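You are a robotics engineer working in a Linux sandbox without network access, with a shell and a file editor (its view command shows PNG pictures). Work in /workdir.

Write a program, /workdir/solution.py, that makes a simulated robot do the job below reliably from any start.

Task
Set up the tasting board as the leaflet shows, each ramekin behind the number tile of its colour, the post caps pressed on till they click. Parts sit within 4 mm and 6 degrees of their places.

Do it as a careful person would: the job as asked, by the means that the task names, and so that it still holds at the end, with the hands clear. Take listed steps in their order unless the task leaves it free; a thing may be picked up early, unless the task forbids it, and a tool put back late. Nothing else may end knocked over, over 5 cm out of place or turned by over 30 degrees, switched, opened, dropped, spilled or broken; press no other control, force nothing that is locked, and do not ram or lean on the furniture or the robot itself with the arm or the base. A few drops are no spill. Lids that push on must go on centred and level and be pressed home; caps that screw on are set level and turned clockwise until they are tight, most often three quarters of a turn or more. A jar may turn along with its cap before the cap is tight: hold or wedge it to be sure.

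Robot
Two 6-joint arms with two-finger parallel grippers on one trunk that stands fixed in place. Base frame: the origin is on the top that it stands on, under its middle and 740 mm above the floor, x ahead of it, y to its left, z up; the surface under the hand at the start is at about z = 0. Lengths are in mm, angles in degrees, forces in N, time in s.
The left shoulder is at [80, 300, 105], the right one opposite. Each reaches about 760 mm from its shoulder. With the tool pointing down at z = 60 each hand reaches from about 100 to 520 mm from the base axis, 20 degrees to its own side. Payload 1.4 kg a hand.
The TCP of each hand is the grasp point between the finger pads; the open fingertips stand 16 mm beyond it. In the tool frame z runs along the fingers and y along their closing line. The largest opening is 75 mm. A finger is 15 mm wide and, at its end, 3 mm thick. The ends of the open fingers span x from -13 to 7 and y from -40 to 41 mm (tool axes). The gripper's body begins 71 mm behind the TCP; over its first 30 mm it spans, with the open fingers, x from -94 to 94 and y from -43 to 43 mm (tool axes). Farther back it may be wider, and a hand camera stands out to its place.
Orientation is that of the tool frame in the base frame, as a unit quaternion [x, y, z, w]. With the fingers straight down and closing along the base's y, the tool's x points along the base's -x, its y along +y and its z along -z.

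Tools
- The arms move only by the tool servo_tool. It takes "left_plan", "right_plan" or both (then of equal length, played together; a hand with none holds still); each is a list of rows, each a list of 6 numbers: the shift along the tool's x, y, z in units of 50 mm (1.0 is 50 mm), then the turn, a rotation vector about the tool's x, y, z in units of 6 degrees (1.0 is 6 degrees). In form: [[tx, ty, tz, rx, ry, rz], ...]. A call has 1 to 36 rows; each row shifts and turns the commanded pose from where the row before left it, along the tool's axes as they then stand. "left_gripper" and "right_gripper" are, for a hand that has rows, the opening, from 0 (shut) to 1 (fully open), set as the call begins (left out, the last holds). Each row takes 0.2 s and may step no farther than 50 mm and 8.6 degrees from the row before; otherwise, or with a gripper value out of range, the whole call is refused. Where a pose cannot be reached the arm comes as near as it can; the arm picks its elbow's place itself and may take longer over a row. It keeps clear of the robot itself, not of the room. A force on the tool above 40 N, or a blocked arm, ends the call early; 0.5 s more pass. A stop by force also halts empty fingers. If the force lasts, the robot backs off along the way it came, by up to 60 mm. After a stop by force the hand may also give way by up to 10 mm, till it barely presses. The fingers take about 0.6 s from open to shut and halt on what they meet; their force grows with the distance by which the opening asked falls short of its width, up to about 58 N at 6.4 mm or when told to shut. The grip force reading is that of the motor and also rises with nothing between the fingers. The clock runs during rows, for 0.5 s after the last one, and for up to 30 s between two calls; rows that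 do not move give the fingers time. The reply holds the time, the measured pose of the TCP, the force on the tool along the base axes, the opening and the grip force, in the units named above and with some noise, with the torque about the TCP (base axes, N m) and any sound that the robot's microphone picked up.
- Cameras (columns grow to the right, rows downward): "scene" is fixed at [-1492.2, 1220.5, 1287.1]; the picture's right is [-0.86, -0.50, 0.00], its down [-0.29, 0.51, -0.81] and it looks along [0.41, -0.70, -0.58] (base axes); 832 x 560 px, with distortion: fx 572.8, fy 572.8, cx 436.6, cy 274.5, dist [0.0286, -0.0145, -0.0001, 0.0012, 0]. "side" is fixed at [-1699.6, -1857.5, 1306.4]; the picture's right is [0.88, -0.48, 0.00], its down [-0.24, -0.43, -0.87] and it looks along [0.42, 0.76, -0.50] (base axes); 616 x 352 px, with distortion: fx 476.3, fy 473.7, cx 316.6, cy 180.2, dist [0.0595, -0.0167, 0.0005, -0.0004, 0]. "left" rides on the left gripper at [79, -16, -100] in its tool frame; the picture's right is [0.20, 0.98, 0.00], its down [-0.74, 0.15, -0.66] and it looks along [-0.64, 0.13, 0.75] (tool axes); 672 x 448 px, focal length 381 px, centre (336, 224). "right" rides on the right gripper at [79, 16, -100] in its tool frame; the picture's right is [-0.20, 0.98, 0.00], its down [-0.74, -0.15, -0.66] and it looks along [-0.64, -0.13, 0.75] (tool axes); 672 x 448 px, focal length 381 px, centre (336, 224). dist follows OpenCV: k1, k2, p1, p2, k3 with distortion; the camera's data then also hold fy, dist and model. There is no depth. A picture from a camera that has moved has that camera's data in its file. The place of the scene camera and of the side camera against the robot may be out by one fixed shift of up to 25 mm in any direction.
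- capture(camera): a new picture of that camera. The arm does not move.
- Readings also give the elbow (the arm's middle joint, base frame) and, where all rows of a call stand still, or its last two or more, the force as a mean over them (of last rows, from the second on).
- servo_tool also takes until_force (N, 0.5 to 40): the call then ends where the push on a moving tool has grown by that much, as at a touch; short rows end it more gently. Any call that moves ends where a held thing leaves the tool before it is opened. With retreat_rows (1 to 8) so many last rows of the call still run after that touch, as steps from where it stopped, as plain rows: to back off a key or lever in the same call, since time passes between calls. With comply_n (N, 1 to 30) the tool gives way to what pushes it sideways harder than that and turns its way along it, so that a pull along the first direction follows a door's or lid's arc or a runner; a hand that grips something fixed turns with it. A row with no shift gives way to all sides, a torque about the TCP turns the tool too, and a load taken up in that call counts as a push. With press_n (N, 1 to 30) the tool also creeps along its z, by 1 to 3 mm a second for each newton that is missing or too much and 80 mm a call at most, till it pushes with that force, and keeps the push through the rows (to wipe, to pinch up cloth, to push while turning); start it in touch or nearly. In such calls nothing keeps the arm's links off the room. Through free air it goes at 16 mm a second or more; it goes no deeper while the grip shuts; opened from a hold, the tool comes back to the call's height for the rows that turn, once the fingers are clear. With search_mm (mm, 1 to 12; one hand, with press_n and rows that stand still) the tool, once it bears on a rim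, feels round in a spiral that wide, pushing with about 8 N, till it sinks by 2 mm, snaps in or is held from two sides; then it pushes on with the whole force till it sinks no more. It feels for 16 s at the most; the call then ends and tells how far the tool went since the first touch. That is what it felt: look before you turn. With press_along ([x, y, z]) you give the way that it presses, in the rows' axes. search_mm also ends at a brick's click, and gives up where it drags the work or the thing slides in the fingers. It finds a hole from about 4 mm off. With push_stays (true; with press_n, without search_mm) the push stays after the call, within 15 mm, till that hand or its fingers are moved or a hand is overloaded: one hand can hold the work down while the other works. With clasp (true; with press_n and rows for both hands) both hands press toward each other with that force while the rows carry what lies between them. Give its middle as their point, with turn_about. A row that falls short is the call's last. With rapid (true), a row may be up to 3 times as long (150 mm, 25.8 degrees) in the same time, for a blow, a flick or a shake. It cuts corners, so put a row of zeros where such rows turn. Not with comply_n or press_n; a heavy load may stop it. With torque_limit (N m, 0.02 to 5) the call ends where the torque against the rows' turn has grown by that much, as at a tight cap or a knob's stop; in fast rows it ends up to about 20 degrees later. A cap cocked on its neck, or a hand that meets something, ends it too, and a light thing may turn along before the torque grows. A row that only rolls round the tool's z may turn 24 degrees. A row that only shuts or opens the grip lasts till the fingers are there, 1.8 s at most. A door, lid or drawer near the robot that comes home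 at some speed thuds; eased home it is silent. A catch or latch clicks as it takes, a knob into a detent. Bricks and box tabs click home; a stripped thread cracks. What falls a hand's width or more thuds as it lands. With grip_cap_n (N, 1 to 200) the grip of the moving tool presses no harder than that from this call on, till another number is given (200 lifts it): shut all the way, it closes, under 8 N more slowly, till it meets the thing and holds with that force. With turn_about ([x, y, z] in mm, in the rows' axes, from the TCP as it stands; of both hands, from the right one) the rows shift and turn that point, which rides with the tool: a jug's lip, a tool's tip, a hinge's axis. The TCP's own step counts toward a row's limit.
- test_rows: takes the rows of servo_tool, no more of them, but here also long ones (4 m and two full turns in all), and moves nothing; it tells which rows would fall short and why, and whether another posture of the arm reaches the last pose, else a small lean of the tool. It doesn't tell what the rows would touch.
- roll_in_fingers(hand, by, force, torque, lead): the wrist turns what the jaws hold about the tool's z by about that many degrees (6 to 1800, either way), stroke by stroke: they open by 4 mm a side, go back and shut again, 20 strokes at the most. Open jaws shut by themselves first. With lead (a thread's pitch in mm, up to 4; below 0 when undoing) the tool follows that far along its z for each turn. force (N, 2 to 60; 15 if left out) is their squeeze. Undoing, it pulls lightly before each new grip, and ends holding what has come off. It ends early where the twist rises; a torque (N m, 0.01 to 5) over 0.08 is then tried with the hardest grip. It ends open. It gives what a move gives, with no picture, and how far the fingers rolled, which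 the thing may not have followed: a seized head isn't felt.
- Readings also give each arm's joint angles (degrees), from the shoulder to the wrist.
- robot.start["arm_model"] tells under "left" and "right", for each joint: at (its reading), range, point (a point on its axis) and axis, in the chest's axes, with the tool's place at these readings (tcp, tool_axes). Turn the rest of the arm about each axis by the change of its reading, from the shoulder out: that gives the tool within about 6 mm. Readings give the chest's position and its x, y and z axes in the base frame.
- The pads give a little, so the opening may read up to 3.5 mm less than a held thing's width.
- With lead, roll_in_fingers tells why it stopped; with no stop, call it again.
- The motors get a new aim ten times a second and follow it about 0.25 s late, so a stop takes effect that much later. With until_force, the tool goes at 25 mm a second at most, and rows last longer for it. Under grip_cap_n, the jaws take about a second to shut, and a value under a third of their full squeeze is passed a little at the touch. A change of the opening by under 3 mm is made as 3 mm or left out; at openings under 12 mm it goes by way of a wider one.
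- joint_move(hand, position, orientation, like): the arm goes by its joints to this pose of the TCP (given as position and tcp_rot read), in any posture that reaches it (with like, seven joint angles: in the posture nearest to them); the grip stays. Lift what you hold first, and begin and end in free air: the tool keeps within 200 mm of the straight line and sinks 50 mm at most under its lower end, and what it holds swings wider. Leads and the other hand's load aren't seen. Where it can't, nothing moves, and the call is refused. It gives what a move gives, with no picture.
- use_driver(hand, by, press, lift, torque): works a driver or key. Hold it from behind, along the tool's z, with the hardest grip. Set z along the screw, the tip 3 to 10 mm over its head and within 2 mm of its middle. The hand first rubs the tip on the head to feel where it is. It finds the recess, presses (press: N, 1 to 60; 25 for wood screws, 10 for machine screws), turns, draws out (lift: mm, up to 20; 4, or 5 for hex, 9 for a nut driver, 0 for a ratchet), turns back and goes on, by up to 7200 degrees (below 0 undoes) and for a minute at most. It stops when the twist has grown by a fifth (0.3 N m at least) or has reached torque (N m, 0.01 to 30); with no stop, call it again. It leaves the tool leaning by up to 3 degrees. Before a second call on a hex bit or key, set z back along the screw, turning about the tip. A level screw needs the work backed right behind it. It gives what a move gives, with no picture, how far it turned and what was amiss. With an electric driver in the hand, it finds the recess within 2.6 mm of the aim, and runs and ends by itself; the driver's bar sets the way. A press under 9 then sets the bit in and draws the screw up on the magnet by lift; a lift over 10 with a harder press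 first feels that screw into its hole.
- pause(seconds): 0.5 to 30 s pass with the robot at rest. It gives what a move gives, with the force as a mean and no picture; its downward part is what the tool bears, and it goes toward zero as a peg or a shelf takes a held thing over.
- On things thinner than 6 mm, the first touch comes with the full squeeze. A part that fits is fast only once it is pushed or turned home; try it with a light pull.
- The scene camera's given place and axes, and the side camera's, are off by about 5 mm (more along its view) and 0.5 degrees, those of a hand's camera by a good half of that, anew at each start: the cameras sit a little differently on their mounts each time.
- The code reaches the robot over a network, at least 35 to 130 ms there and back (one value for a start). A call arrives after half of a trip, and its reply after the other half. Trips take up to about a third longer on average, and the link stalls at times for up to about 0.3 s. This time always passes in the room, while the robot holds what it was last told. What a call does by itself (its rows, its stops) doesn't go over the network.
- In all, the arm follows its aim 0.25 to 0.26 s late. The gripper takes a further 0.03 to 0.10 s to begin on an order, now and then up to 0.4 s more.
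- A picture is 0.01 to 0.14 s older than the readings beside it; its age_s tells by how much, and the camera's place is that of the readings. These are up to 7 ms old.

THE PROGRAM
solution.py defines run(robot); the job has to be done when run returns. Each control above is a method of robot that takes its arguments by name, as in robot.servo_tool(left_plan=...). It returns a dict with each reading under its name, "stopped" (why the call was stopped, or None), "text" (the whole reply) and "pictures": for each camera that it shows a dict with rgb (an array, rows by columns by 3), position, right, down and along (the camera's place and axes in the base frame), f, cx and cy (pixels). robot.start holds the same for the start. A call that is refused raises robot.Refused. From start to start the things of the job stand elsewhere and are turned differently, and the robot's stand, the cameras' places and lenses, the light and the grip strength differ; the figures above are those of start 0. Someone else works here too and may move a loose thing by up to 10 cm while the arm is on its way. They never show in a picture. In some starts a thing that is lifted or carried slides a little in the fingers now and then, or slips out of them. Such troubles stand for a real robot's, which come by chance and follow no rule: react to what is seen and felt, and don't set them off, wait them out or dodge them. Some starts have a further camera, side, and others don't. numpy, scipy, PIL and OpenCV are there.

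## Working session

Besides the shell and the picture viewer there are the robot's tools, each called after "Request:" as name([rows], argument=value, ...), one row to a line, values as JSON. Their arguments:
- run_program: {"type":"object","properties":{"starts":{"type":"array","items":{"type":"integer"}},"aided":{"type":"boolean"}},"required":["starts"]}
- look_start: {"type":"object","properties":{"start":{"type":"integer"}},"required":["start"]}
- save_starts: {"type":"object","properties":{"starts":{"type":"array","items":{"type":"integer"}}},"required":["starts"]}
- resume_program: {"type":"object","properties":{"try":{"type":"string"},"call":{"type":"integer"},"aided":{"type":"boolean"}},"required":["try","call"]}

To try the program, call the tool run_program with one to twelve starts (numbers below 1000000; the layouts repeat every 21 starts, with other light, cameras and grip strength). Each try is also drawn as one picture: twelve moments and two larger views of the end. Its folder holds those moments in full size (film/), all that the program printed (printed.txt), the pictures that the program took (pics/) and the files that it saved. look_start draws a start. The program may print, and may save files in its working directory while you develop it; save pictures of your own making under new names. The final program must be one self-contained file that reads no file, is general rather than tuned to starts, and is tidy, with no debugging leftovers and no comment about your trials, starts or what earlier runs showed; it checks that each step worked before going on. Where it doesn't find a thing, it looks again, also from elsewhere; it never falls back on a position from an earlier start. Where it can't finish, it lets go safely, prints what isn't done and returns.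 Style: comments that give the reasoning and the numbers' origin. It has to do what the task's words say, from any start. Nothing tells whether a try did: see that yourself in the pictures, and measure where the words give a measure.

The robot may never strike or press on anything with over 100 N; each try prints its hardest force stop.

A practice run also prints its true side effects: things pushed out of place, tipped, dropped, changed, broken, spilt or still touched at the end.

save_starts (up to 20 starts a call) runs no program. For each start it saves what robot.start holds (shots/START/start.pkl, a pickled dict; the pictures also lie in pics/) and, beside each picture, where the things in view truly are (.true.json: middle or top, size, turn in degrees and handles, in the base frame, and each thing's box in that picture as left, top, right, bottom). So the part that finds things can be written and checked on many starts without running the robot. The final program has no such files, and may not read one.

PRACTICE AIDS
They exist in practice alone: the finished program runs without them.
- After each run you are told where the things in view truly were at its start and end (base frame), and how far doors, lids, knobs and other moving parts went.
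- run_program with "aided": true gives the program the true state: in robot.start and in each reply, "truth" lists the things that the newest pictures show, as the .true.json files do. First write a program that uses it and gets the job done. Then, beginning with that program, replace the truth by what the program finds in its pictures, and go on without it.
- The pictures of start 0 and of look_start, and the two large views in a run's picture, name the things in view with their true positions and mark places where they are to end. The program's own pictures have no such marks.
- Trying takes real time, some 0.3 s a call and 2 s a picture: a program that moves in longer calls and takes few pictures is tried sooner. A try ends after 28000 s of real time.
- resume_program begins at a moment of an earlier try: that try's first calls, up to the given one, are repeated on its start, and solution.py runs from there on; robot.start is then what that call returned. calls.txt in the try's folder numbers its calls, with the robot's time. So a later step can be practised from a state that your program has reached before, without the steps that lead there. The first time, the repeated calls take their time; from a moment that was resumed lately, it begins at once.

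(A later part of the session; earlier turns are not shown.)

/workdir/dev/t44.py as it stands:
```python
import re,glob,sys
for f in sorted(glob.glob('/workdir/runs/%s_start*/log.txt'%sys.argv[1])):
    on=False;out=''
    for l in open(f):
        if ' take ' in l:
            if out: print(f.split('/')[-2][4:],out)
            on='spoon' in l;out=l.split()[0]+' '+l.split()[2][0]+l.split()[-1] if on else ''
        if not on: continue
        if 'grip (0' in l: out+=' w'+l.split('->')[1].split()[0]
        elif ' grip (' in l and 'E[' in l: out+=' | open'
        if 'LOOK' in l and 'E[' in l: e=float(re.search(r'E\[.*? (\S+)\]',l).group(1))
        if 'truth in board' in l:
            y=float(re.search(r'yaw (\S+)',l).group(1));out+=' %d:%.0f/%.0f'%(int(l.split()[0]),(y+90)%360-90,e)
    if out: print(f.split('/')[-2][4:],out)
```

```bash
cd /workdir && cat dev/t51.py dev/t50.py dev/off.py dev/summ.py dev/brief.sh dev/pk.sh; ls runs | tail -20; ls data | head -60; diff src_bak3/g_scout.py src/g_scout.py | head -150
```

```text
from t37 import *
from shapefit import fit
K=sum([pickle.load(open(f'/workdir/data/spoons{k}.pkl','rb')) for k in(0,1)],[])
K=[k for k in K if k[5][4]<270];print(len(K))
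def make(p):
    loop=ring(1,48)*[p['a'],p['c'],0];R=turn(0,np.pi/2)
    t=np.linspace(p['t'],1.5,7)
    pts=np.vstack([loop*np.cos(a)/np.cos(t[0])+[0,0,p['y']-p['d']*(np.sin(a)-np.sin(t[0]))/(1-np.sin(t[0]))] for a in t])@R.T+[0,0,p['z']]
    return {0:Shape([Piece(pts,True),lathe([(p['r'],0),(p['r'],p['h'])])],[[(R@a+[0,0,p['z']],R@b+[0,0,p['z']],R@c,R@d) for a,b,c,d in rim(ring(1,48)*[p['a2'],p['c']+p['a2']-p['a'],0],(0,0,p['y']),1)]])}
V={}
def view(rgb):
    k=rgb[::50,::50].tobytes()
    if k not in V: V[k]=View(dict(rgb=rgb,f=381.,cx=336.,cy=224.,right=[1,0,0],down=[0,1,0],along=[0,0,1],position=[0,0,0]),'left')
    return V[k]

for t in map(float,sys.argv[1:]):
    G=[dict(spread=doubt(.7,.7,.5,.3),X=np.eye(4),obs=[(view(k[2]),k[3],np.eye(4),0,k[4])]) for k in K]
    S=make(dict(a=12,c=16.9,a2=11.8,y=1.8,d=5,z=114.3,r=4,h=100,t=t))[0]
    for g,k in zip(G,K): g['X']=inv(k[3])@Match(g['obs'][0][0],S,k[3],doubt(1,1,.5,.4),k[4]).run(np.random.default_rng(0)).T
    p=fit(make,dict(a=12,c=17,a2=11.8,y=1.8,d=5,z=114.3,r=4,h=100,t=t),G,['a','c','y','d','z','h','a2'],reaches=(2,2,1.5,1.5,1.3,1.3),prior=1,verbose=0)
    S=make(p)[0];rng=np.random.default_rng(0);r=[]
    for g,k in zip(G,K):
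        T=k[3]@g['X'];T0=k[3]@pose(g['X'][:3,3])
        m=Match(g['obs'][0][0],S,T@flat(0,0,0,rng.normal(0,5)*DEG),doubt(.5,1,10),k[4]).run(rng)
        if m.share>.5: r.append([*k[5][1:5],m.share,np.sqrt(np.linalg.inv(m.information+m.trust)[5,5])/DEG,offset(T0,m.T)[5]/DEG,unit(inv(T)[:3,3]-[0,0,114])[1]])
    r=np.array(r);print(t,'share',r[:,4].mean(),np.percentile(abs(r[r[:,5]<1.5,6]),[50,75,90]))
    for x in(0,.3,.6,.8):
      for z in(0,.3,.6):
        k=(r[:,0]>=x)&(r[:,0]<x+(.3 if x<.5 else .2))&(r[:,2]>=z)&(r[:,2]<z+.3+(z>.5))
        if k.sum(): print(' ',x,z,k.sum(),'dist %.0f sig %.1f'%(r[k,3].mean(),r[k,5].mean()),np.percentile(abs(r[k,6]),[50,75,90]))

    out=[]
    for g,k in sorted([(g,k) for g,k in zip(G,K) if k[5][1]>.55 or k[5][3]>.85],key=lambda a:a[1][5][4])[1:15]:
        T=k[3]@g['X'];e=inv(T)[:3,3];d=unit(e-[0,0,114]);a=unit(np.cross([0,0,1],d));b=np.cross(d,a)
        X=apply(T,np.array([0,0,110])+np.arange(-13,13,.14)[None,:,None]*a+np.arange(24,-20,-.14)[:,None,None]*b);uv=(X[...,:2]/X[...,2:]*381+[336,224]).astype(np.float32)
        im=cv2.remap(k[2],uv[...,0],uv[...,1],cv2.INTER_CUBIC)[:,:,::-1].copy()
        p=S.outline(e,381,3)[0];p=e+(p-e)*((([0,0,110]-e)@d)/((p-e)@d))[:,None]-[0,0,110]
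        for q in p: cv2.circle(im,(int((q@a+13)/.14),int((24-q@b)/.14)),1,(0,255,0),-1)
        out.append(im)
    cv2.imwrite('/tmp/a%s.png'%t,np.vstack([np.hstack(out[i:i+7]) for i in(0,7)]))
from t37 import *
import glob
R={'above':(15,190,10,82),'six':(-105,0,85,175),'fin':(-170,-10,5,85),'seven':(0,105,85,175)}
best={}
for s in (2,7):
  for f in sorted(glob.glob(f'/workdir/runs/020_start{s}/ck/*.pkl'))[::2]:
    J=loadck(f.split('runs/')[1]);W=J.world;L=W.all('leaflet')[0]
    for v in J.views:
        T=inv(W.where(v.eye))@W.where(L)@pose(R=SHEET)
        for n,(a,b,c,d) in R.items():
            g=np.stack(np.meshgrid(np.linspace(a,b,8),np.linspace(c,d,8),[0]),-1).reshape(-1,3);X=apply(T,g)
            ok=v.inside(v.project(X))&(X[:,2]>20);ok[ok]=~W.expect(v,L).others.hide(np.zeros(3),X[ok],1) if ok.any() else 0
            e=inv(T)[:3,3]-g.mean(0);sc=ok.mean()**3*abs(e[2])/(e@e)
            if sc>best.get(n,[0])[0]: best[n]=sc,v.rgb,T
out=[]
for n,(a,b,c,d) in R.items():
    _,rgb,T=best[n];k=(b-a)/700
    g=np.stack(np.meshgrid(a+k*np.arange(700),d-k*np.arange(360 if n in('above','fin') else 560),[0]),-1)[:,:,0];X=apply(T,g);uv=(X[...,:2]/X[...,2:]*381+[336,224]).astype(np.float32)
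    out.append(cv2.remap(rgb,uv[...,0],uv[...,1],cv2.INTER_CUBIC)[:,:,::-1])
cv2.imwrite('/tmp/a.png',np.vstack([np.hstack([out[0],out[2]]),np.hstack([out[1],out[3]])]))
from shapefit import *
from e_world import *
from truth import truth
import time,pickle
from types import SimpleNamespace as R
def world(st):
    r=R();r.start=st;A={h:Arm(r,h) for h in HANDS};return World(A,st)
def replay(s):
    """yields (world, view) while replaying a log"""
    log=load(s if isinstance(s,str) else f'/workdir/data/s{s}');st=log[0][2];W=world(st)
    for h in HANDS: yield W,W.register(View(st['pictures'][h],h))
    for n,k,r in log:
        if n=='servo_tool':
            for h,H in W.hands.items(): H.arm.read(r);H.width=H.arm.width;W.moved(H,H.arm.q)
        if n=='capture': yield W,W.register(View(r['pictures'][k['camera']],k['camera']))
def tr(s,name): return [t for t in truth(s) if t['name']==name]
import sys,re,glob
def summ(d):
    out='';end=''
    for l in open(d+'/log.txt'):
        w=l.split()
        if len(w)<2: continue
        if w[1]=='take': out+=' %s:%s%s%s'%(w[0],w[2][0].upper(),w[3][:3],re.search(r'p(\d+)\)',l).group(1))
        elif w[1]=='put': out+='>'
        elif w[1]=='peck' and w[2]=='->': out+='+' if w[3]=='True' else '.'
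        elif w[1]=='MISHAP': out+=' !%s[%s]'%(w[0],' '.join(w[2:]).replace('the ','').replace('; commanded pose is now measured one','')[-48:])
        elif w[1] in('seek','regain','set_down','unload','finish'): out+=' '+w[1]+(':'+w[2][:7] if w[1] in('seek','regain') else '')
        elif w[1]=='review' and len(w)>3: out+=' review:'+w[3]
        elif w[1]=='TEXT':
            m=re.search(r"heard: ([^']*)",l)
            if m: out+='(%s)'%m.group(1)
            elif 'left the tool' not in l: out+=' TEXT@'+w[0]
        elif w[1]=='END': end=' '.join(w[2:])
        elif w[1]=='Traceback': out+=' TB@'+w[0]
    out=re.sub(r'( !\d+(\[[^]]*\]))( !\d+\2)+',r'\1*',out)
    out=re.sub(r'( TEXT@\d+)(.*)',lambda m:m.group(1)+re.sub(r' TEXT@\d+','',m.group(2)),out)
    print(d.split('_')[-1],end.split(' wait')[0],out)
for a in sys.argv[1:]:
    for d in sorted(glob.glob('/workdir/runs/'+a+'*')): summ(d)
#!/bin/bash
# brief.sh run from to : compact log
awk -v a=$2 -v b=$3 '$1>=a && $1<=b' /workdir/runs/$1/log.txt | grep -v "travel \|let_go\| ease " | sed -E 's/ dq\[[^]]*\]//; s/ err\[[^]]*\]//; s/(LOOK . [^ ]+ [^ ]+ [^ ]+) .* (E\[)/\1 \2/; s/ +/ /g; s/truth in board/T/' | cut -c1-${4:-150}
#!/bin/bash
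# pk.sh run from to : only looks, truths and the state after each peck
awk -v a=$2 -v b=$3 '$1>=a && $1<=b' /workdir/runs/$1/log.txt | awk '/peck ->/{print prev, $4} /LOOK|truth|MISHAP/{print} {prev=$0}' | sed -E 's/ dq\[[^]]*\]//; s/ err\[[^]]*\]//; s/ follow n.//; s/ F \[[^]]*\]//; s/(LOOK . [^ ]+ [^ ]+ [^ ]+ [^ ]+) .* (E\[)/\1 \2/; s/ +/ /g; s/truth in board/T/; s/(\.[0-9])[0-9]/\1/g; s/ sig.*//' | cut -c1-${4:-150}
016_start0
016_start3
016_start4
016_start7
017_start0
017_start3
017_start7
019_start7
020_start0
020_start1
020_start10
020_start11
020_start2
020_start3
020_start4
020_start5
020_start6
020_start7
020_start8
020_start9
meas.pkl
spoons0.pkl
spoons1.pkl
w0.pkl
w1.pkl
w10.pkl
w11.pkl
w12.pkl
w13.pkl
w14.pkl
w15.pkl
w16.pkl
w17.pkl
w18.pkl
w19.pkl
w2.pkl
w20.pkl
w3.pkl
w4.pkl
w5.pkl
w6.pkl
w7.pkl
w8.pkl
w9.pkl
102,103c102,105
<                 near.append((world.expect(view, thing).votes.sum() * (0.1 if thing.line()[-1].parent else 1), thing))
<         near = [thing for size, thing in sorted(near, key=lambda item: -item[0]) if size > 1]
---
>                 size = world.expect(view, thing).sought
>                 if size > 8:
>                     near.append((size * (0.1 if thing.line()[-1].parent else TRUST.get(thing.kind, 1)), thing))
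>         near = [thing for _, thing in sorted(near, key=lambda item: -item[0])]
189,193c191,193
<         before, places = world.save(), []
<         for rest in rests:
<             round_ = thing.kind in ("ramekin", "cap") and abs(rest[2, 2]) > 0.9
<             places += [T for T, _ in world.sweep(thing.shape, views, *region, [0, 0] if round_ else yaws, rest)]
<         spread = doubt(4, 0.05, 2 * (not round_), 0.1) if len(rests) == 1 else doubt(4, 1.5, 3, 1)
---
>         before, round_ = world.save(), thing.kind in ("ramekin", "cap") and len(rests) == 1
>         places = world.sweep(thing.shape, views, *region, [0, 0] if round_ else yaws, rests)
>         spread = doubt(4, 0.05, 2 * (not round_), 0.1) if len(rests) == 1 else doubt(3, 5, 5)
220a221,225
>     def fresh(self, camera, target, views):
>         """How new the camera's direction onto the target is, from 0 to 1."""
>         ways = [unit(self.world.where(view.eye)[:3, 3] - target) for view in views]
>         return min([1] + [np.linalg.norm(unit(camera[:3, 3] - target) - way) for way in ways])
> 
224c229,230
<             return visible(points) @ (1 / np.linalg.norm(points - camera[:3, 3], axis=1).clip(250, None) ** 2)
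---
>             nearness = 1 / np.linalg.norm(points - camera[:3, 3], axis=1).clip(250, None) ** 2
>             return min(0.4, 0.05 + self.fresh(camera, target, views)) * (visible(points) @ nearness)
230,233c236,239
<     def inspect(self, thing, looks=2):
<         """Looks at a thing from near by, and from another side if that leaves doubt. Returns the
<         largest share of its outline that was seen."""
<         world, best, eyes = self.world, 0, []
---
>     def inspect(self, thing, looks=2, enough=0.6):
>         """Looks at a thing from near by, and from other sides till that share of its outline has
>         been seen. Returns the largest share and the views."""
>         world, best, views = self.world, 0, []
239,247c245,274
<             ray = camera[:3, 3] - middle
<             fresh = min([1] + [np.linalg.norm(unit(ray) - unit(eye - middle)) for eye in eyes])
<             return fresh * visible(points).mean() / max(200, np.linalg.norm(ray))
< 
<         while len(eyes) < looks and best < 0.6:
<             match = (self.peer(middle, worth, 150, 330, self.idle()) or {}).get(thing)
<             best = max(best, match.found / max(match.sought, 20) if match else 0)
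<             eyes.append(world.where(self.views[-1].eye)[:3, 3])
<         return best
---
>             return self.fresh(camera, middle, views) * visible(points).mean() / max(200, np.linalg.norm(camera[:3, 3] - middle))
> 
>         for _ in range(looks):
>             matches = self.peer(middle, worth, 150, 330, self.idle()) if best < enough else None
>             if matches is not None:
>                 views.append(self.views[-1])
>                 best = max([best] + [m.found / max(m.sought, 20) for t, m in matches.items() if t is thing])
>         return best, views
> 
>     def gauge(self, spoon):
>         """Measures how a spoon is turned about its stem. That shows to a degree from above or from
>         half the side, and hardly at all from the front. A surprise calls for a second look."""
>         world, views = self.world, []
> 
>         def worth(camera, visible):
>             ray = apply(inv(bowl), camera[:3, 3])
>             side, top, front = np.abs(unit(ray))
>             clear = visible(apply(bowl, 1.2 * OVAL[::4])).mean() ** 3 * self.fresh(camera, bowl[:3, 3], views)
>             return clear * (side * min(1, 3 * front) + 0.5 * top ** 2) / max(190, np.linalg.norm(ray))
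> 
>         for _ in range(3):
>             before, bowl = spoon.T, world.where(spoon) @ BOWL
>             world.loosen(spoon, doubt(0, 0.3, 4))
>             if self.peer(bowl[:3, 3], worth, 140, 330, self.idle()) is not None:
>                 views.append(self.views[-1])
>                 spins = [spoon.T @ flat(0, 0, 0, a * DEG) for a in range(0, 360, 20)]
>                 found, sought = world.choose(spoon, spins, carried(doubt(0.3, 0.7, 7, 0.3), pose(R=before[:3, :3].T)), views)
>                 if found > max(20, 0.6 * sought) and abs(offset(before, spoon.T)[5]) < 10 * DEG:
>                     break
>         spoon.gauged = True
275,276c302,303
<         places = [T for name in HANDS for T, _ in world.sweep(self.board.shape, [v for v in views if v.hand == name],
<                                                               (200, -300), (650, 300), facing, count=2)]
---
>         places = [T for name in HANDS for T in world.sweep(self.board.shape, [v for v in views if v.hand == name],
>                                                            (200, -300), (650, 300), facing, count=2)]
291c318
<             world.choose(spoon, [spoon.T @ flat(0, 0, 0, a * DEG) for a in (0, 45, 90, -45)], doubt(0.4, 3, 15, 0.2), views)
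---
>             world.choose(spoon, [spoon.T @ flat(0, 0, 0, a * DEG) for a in range(0, 360, 45)], doubt(0.4, 3, 15, 0.2), views)
295,299c322,328
<     def tint(self, thing, views):
<         """How much greener and bluer than red the sides of the thing look (log ratios)."""
<         world, pixels = self.world, [(1, 1, 1)]
<         points = thing.shape.pieces[-1].skin(3)
<         points = points[(points[:, 2] > 12) & (points[:, 2] < 30)]
---
>     def tints(self, thing, views, points=None):
>         """How much greener and bluer than red (log ratios) the views show those points of a thing,
>         by default its sides."""
>         world, pixels = self.world, np.zeros((0, 3))
>         if points is None:
>             points = thing.shape.pieces[-1].skin(3)
>             points = points[(points[:, 2] > 12) & (points[:, 2] < 30)]
307,309c336,347
<             pixels += list(view.rgb[v, u])
<         pixels = np.log(np.array(pixels) + 8.0)
<         return np.median(pixels[:, 1:] - pixels[:, :1], 0)
---
>             pixels = np.vstack([pixels, np.log(view.rgb[v, u] + 8.0)])
>         return pixels[:, 1:] - pixels[:, :1]
> 
>     def tell_ends(self, part, views):
>         """A fallen tile or ramekin has much the same outline either way up. Its top is where the
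>         digit or the white inside stands out from its colour."""
>         body = np.median(self.tints(part, views), 0)
>         flip = pose([0, 0, 2 * part.shape.centre[2]], turn(1, np.pi))
>         ends = [np.linalg.norm(self.tints(part, views, apply(T, TOPS[part.kind])) - body, axis=1) for T in (np.eye(4), flip)]
>         top, foot = (np.append(end, [0.25] * 5).mean() for end in ends)  # an end that isn't seen counts as middling
>         if foot > top:
>             self.world.choose(part, [part.T @ flip], doubt(1, 2, 2), views)
314c352,355
<         tints = np.array([self.tint(thing, views) for thing in things])
---
>         for thing in things:
>             if len(self.tints(thing, views)) < 30:
>                 views = views + self.inspect(thing)[1]
>         tints = np.array([np.median(self.tints(thing, views), 0) for thing in things])
325a367,369
> # Points on a ramekin's opening, and on the upper half of the digit that a tile has on both faces.
> TOPS = {"ramekin": np.vstack([ring(r, 16) for r in (9, 17)]) + [0, 0, 34.2],
>         "tile": np.array([[x, y, z] for x in range(-4, 5, 2) for y in (-2.8, 2.8) for z in range(25, 32, 2)])}
```

```bash
cd /workdir && ls runs/020_start2 runs/020_start2/film; python3 dev/summ.py 020; cat runs/020_start2/printed.txt | head; python3 dev/t44.py 020 2>&1 | tail -40
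```

```text
runs/020_start2:
calls.txt
ck
film
film.png
log.txt
moves.pkl
ov
pics
printed.txt
solution.py

runs/020_start2/film:
00_0s.png
01_36s.png
02_86s.png
03_128s.png
04_188s.png
05_277s.png
06_388s.png
07_539s.png
08_741s.png
09_868s.png
10_1016s.png
11_1137s.png
start0 t=1151 real=2038  30:Lram12>+ 57:Lram11>.+ 83:Lram23>+ 106:Lram35>+ 129:Rpos24>+ 155:Rpos12> 174:Lpos54>+ 207:Lrai35>.+ 253:Lcap19>+(snap) 282:Rcap39>+(snap) 319:Rspo50>++ 352:Rspo45 !364[fingers missed spoon] regain:spoon 368:Rspo45>++ 405:Rspo60>++ regain:spoon 449:Lspo50>++ 489:Rspo60 !492[spoon isn't where it was] regain:spoon 498:Rspo55 !501[spoon isn't where it was] regain:spoon 507:Rspo60 !510[spoon isn't where it was] regain:spoon 516:Rspo55 !519[spoon isn't where it was] regain:spoon 525:Rspo60 !528[spoon isn't where it was] regain:spoon 534:Rspo55 !537[spoon isn't where it was] regain:spoon 543:Rspo59 !546[spoon isn't where it was] regain:spoon 552:Rspo54 !555[spoon isn't where it was] regain:spoon 559:Rspo59 !562[spoon isn't where it was] regain:spoon 568:Rspo55 !571[spoon isn't where it was] finish
start1 t=300 real=549  30:Lram18>+ 61:Lram18>+ 87:Lram30 !90[ramekin isn't where it was] regain:ramekin seek:ramekin 90:Lram41>...+ 127:Lram23> !140[opped in row 7 (left hand): held thing left tool] seek:ramekin !144[o way is found to get every ramekin to its place]* finish
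start10 t=1539 real=3058  30:Lram12>+ 56:Lram17>..+ 89:Lram29>+ 118:Lram41>+ 144:Rpos12>+ 176:Lpos54>+ 209:Rrai35>................+ !437[rail doesn't go all way down] unload> !440[right arm finds no way] unload>.......... !567[right arm can't reach] unload set_down seek:rail !594[rail can't be found] seek:rail !612[rail can't be found] seek:rail !630[rail can't be found] seek:rail !636[ow 2 steps farther than a row can; nothing moved] seek:rail !638[ow 2 steps farther than a row can; nothing moved] seek:rail !642[ow 2 steps farther than a row can; nothing moved] seek:rail TEXT@658 !661[rail can't be found] seek:rail !665[ow 2 steps farther than a row can; nothing moved] finish !665[ow 2 steps farther than a row can; nothing moved]*
start11 t=1337 real=2605  36:Lram11>+ 64:Lram12>+ 87:Lram17>.+ 114:Lram29>+ 138:Rpos23>.+ 171:Lpos53>+ 201:Lrai36>+ 227:Lcap14>+(snap) 259:Rcap29>+(snap) 295:Rspo45>...++ 365:Rspo49>++ 408:Rspo59>++ 452:Lspo45>++ 492:Rspo59>++ 532:Ltil10>+ 564:Rtil10>.+ 597:Ltil10>+ 627:Ltil15>..+ review:True finish
start2 t=1137 real=2209  30:Lram18>+ 56:Lram24>+ 79:Lram36>+ 102:Lram41>+ 126:Rpos12>+ 154:Rpos42>+ 190:Rrai30>+ 215:Rcap9>+(snap) 247:Lcap34>+(snap) 279:Rspo30>++ 319:Rspo34>++ 366:Rspo44>...++ 439:Rspo59>++ 477:Ltil9>+ 507:Rtil10>+ 540:Rtil10>+ 568:Rtil10>+ review:True finish
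start3 t=369 real=704  32:Lram11>+ 57:Lram24>+ 82:Lram23>+ 105:Lram47> !116[left arm finds no way] unload> !117[left arm finds no way] unload> !118[left arm finds no way] unload> 129:Lram47> !139[left arm finds no way] unload> !141[left arm finds no way] unload> !142[left arm finds no way] unload> 153:Lram47> !163[left arm finds no way] unload> !164[left arm finds no way] unload> !165[left arm finds no way] unload> 176:Lram47> !183[left arm finds no way] unload> !184[left arm finds no way] finish set_down !184[left arm finds no way] set_down !184[left arm finds no way] set_down !184[left arm finds no way]
start4 t=1245 real=2419  30:Lram11>.+ 63:Lram11>.+ 87:Lram12>+ 111:Lram29>+ 138:Lpos18>+ 169:Lpos24>+ 197:Lrai36>+ 223:Lcap14>+(snap) 255:Lcap29>+(snap) 289:Lspo35>...+..+ 362:Lspo35>++ 401:Lspo50>++ 437:Lspo60>++ 475:Ltil10>+ 508:Ltil10>.+ 545:Ltil10>+ 574:Ltil0 TEXT@583>.+ review:True finish
start5 t=934 real=1774  36:Lram12>+ 64:Lram11> !75[opped in row 6 (left hand): held thing left tool] seek:ramekin 79:Lram11>+ 114:Lram6>+ 138:Lram24>.+ 172:Rpos11>.+ 210:Lpos54>.+ 245:Rrai35>..+ 304:Lcap14>+(snap) 332:Rcap24>+(snap) 367:Rspo35>++ 410:Rspo45>++ 450:Lspo50>(thud) !471[opped in row 1 (left hand): held thing left tool] seek:spoon !479[no way is found to get every spoon to its place] regain:spoon seek:spoon !479[no way is found to get every spoon to its place]* finish
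start6 t=1313 real=2520  36:Lram11>+ 61:Lram17>+ 86:Lram35>+ 112:Lram35> !125[left arm finds no way] unload> !126[left arm finds no way] unload> !127[left arm finds no way] unload> 138:Lram30> !150[left arm finds no way] unload> !151[left arm finds no way] unload>+ 168:Rpos12>+ 195:Lpos36>+ 225:Rrai36>+ 251:Lcap24>+(snap) 285:Rcap39>+(snap) 317:Rspo35>++ 361:Lspo60>++ 402:Rspo35>.++ 443:Rspo50>+.+ 480:Rspo60>++ 523:Ltil10>+ 555:Ltil10>.+ 594:Ltil15>+ 625:Rtil10>+ review:True finish
start7 t=1180 real=2291  30:Lram11>+ 56:Lram12>+ 83:Lram11>+ 111:Lram17 !114[ramekin isn't where it was] regain:ramekin seek:ramekin 114:Lram24>+ 139:Rpos12>+ 168:Rpos42>+ 194:Lrai18>+ !225[rail doesn't go all way down] unload>+ 252:Lcap4>+(snap) 282:Rcap24>+(snap) 312:Rspo30>++ 346:Rspo34>++ 383:Rspo44>++ 418:Rspo59>+....+ 476:Ltil10>+ 503:Rtil10>+ 532:Rtil10>+ 557:Ltil5>.+ review:True finish
start8 t=1596 real=3121  30:Lram12 !34[ramekin isn't where it was] regain:ramekin seek:ramekin 34:Lram12>+ 58:Lram11>+ 81:Lram6>+ 103:Lram18>+ 126:Rpos12>+ 154:Lpos36>.................. !293[post doesn't go in] unload>...+ 330:Lrai24>.+ TEXT@374 !374[its limit at 40 N (readings are from after stop)] unload>.+ 413:Lcap9>+(snap) 454:Rcap19>+(snap) 483:Lspo64>++ 527:Rspo45>++ 564:Rspo30>++ 602:Rspo39>++ 640:Ltil9>+ 668:Rtil10>+ 696:Ltil9>....+ 745:Rtil10>+ review:False 789:Lspo30>.++ review:True finish
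start9 t=1486 real=3338  32:Lram12 !36[ramekin isn't where it was] regain:ramekin seek:ramekin 36:Lram11>+ 62:Lram17> !72[left arm finds no way] unload> !73[left arm finds no way] unload> !74[left arm finds no way] unload> 85:Lram30>+ 109:Lram11> !118[left arm finds no way] unload> !119[left arm finds no way] unload> !120[left arm finds no way] unload> 131:Lram30>+ 155:Lram23>.+ 184:Rpos30>..+ 224:Rpos12> 242:Lpos42>+ 275:Lrai30>+ 311:Lcap14>+(snap) 344:Rcap29>+(snap) 376:Rspo45>++ 423:Rspo55>....++ 484:Rspo60>+.................. !646[spoon doesn't go in] unload> !659[right arm can't reach] unload>..+ !705[spoon doesn't go all way down] unload>+ regain:spoon seek:spoon !736[no way is found to get every spoon to its place] regain:spoon seek:spoon !736[no way is found to get every spoon to its place]* finish
The tasting board is set up.
start0 516 rp55)
start0 525 rp60)
start0 534 rp55)
start0 543 rp59)
start0 552 rp54)
start0 559 rp59)
start0 568 rp55)
start11 295 rp45) w22.0 309:1/-2 311:3/-0 313:3/-0 340:4/0 342:4/0 351:3/-1 353:3/-1 361:4/0 | open 365:4/0
start11 365 rp49) w22.0 377:3/-1 380:5/1 382:5/-0 394:5/-0 396:5/-1 404:6/-0 | open 408:6/1
start11 408 rp59) w22.0 419:2/-1 423:2/-1 425:2/-3 436:5/-0 438:5/-1 448:5/0 | open 452:5/0
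start11 452 lp45) w22.0 466:5/2 468:3/1 470:3/0 478:2/0 480:3/0 488:2/0 | open 492:2/0
start11 492 rp59) w22.0 505:1/-2 507:2/-0 509:2/-1 521:3/0 523:3/-0 528:3/1 | open 532:3/-0
start2 279 rp30) w21.9 292:-3/-1 294:-1/-0 296:-1/-0 308:-1/-1 310:-2/-1 315:-1/-0 | open 319:-1/-0
start2 319 rp34) w21.9 331:3/1 334:3/0 336:3/-1 346:3/-0 348:3/0 362:4/0 | open 366:4/1
start2 366 rp44) w21.9 377:2/-0 379:2/-0 381:2/-1 413:3/-1 415:3/-1 424:4/-0 426:4/-1 435:5/0 | open 439:5/1
start2 439 rp59) w21.9 451:4/0 455:4/0 457:4/1 463:3/-0 465:3/-2 473:5/0 | open 477:5/0
start4 289 lp35) w21.8 305:1/1 307:0/0 309:0/0 329:0/-0 331:0/-0 338:0/0 340:0/0 358:-1/0 | open 362:-1/0
start4 362 lp35) w21.8 376:2/1 378:1/1 380:1/1 386:1/0 388:1/1 397:0/0 | open 401:0/0
start4 401 lp50) w21.8 414:-2/2 416:-2/2 418:-2/0 423:-2/0 425:-2/1 433:-4/0 | open 437:-4/-0
start4 437 lp60) w21.8 450:-1/1 453:-2/-0 455:-2/0 463:-2/-0 465:-2/1 471:-3/-1 | open 475:-3/0
start5 367 rp35) w21.8 380:-1/-1 384:0/0 386:0/0 396:0/-0 398:0/-0 406:0/0 | open 410:0/0
start5 410 rp45) w21.6 424:-8/-1 427:-7/-0 429:-7/0 437:-10/-1 439:-10/-1 446:-12/-0 | open 450:-12/-0
start5 450 lp50) w21.3 465:-13/-1 467:-13/-1 469:-13/-1 w0.0
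start6 317 rp35) w21.8 332:-1/-1 334:0/-0 336:0/-0 343:0/0 345:0/-0 357:0/-0 | open 361:0/-0
start6 361 lp60) w21.8 375:0/2 377:-1/1 379:-1/2 390:-4/-0 392:-4/-1 398:-3/-0 | open 402:-3/-0
start6 402 rp35) w21.8 413:1/-1 416:2/-0 418:2/-0 430:2/-0 432:2/-0 439:3/0 | open 443:2/0
start6 443 rp50) w21.8 455:3/-0 457:3/-0 459:3/-1 465:4/-0 467:4/-1 476:5/0 | open 480:5/0
start6 480 rp60) w21.8 492:2/0 494:2/-0 496:2/-0 510:2/-0 512:2/-1 519:2/0 | open 523:2/-0
start7 312 rp30) w22.0 324:2/1 326:1/0 328:1/0 332:0/0 334:0/0 342:1/0 | open 346:1/-0
start7 346 rp34) w22.1 357:0/0 359:0/0 361:0/1 369:0/-0 371:0/-1 379:1/-0 | open 383:1/0
start7 383 rp44) w22.0 396:1/-1 398:2/-0 400:2/-0 406:2/0 408:2/-0 414:2/0 | open 418:2/0
start7 418 rp59) w22.0 431:0/-0 433:0/-0 435:0/0 443:0/-0 445:0/-1 456:0/-1 458:0/-1 472:1/-0 | open 476:1/-0
start8 483 lp64) w6.8 497:3/-1 499:3/-0 501:3/-1 513:5/-0 515:5/-1 523:6/0 | open 527:6/-0
start8 527 rp45) w7.0 538:176/1 542:176/-0 544:175/-0 552:176/0 554:176/-0 560:176/-0 | open 564:176/0
start8 564 rp30) w21.8 577:-2/-1 579:-1/-1 581:-1/-1 589:0/-0 591:0/-0 598:0/0 | open 602:0/0
start8 602 rp39) w21.8 614:-3/-1 618:-2/0 620:-2/-0 628:-1/0 630:-1/0 636:-2/-1 | open 640:-2/-0
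start8 789 lp30) w21.8 802:-2/-1 804:-1/-0 806:-1/-0 823:-1/-0 825:-1/-0 834:-1/0 | open 838:-1/-0
start9 376 rp45) w22.0 390:4/0 392:4/-0 394:4/0 407:5/0 409:5/0 419:4/-0 | open 423:4/1
start9 423 rp55) w21.6 434:6/0 437:6/1 439:6/2 454:5/0 456:5/0 469:6/0 471:6/-0 480:7/-0 | open 484:7/0
start9 484 rp60) w21.6 498:-11/-2 501:-9/0 503:-10/-0 510:-12/-0 512:-89/-0 528:-88/1 530:-88/1 550:-87/2 552:-87/2 580:-88/1 582:-88/1 597:-88/1 599:-88/1 624:-87/2 626:-87/2 w4.3 651:-89/-0 656:-88/1 658:-88/1 w4.3 664:-56/-1 673:-53/2 675:-53/2 705:27/5 w4.0 710:-58/-0 713:-57/-0 715:-57/0 722:-56/1 | open 726:27/0
```

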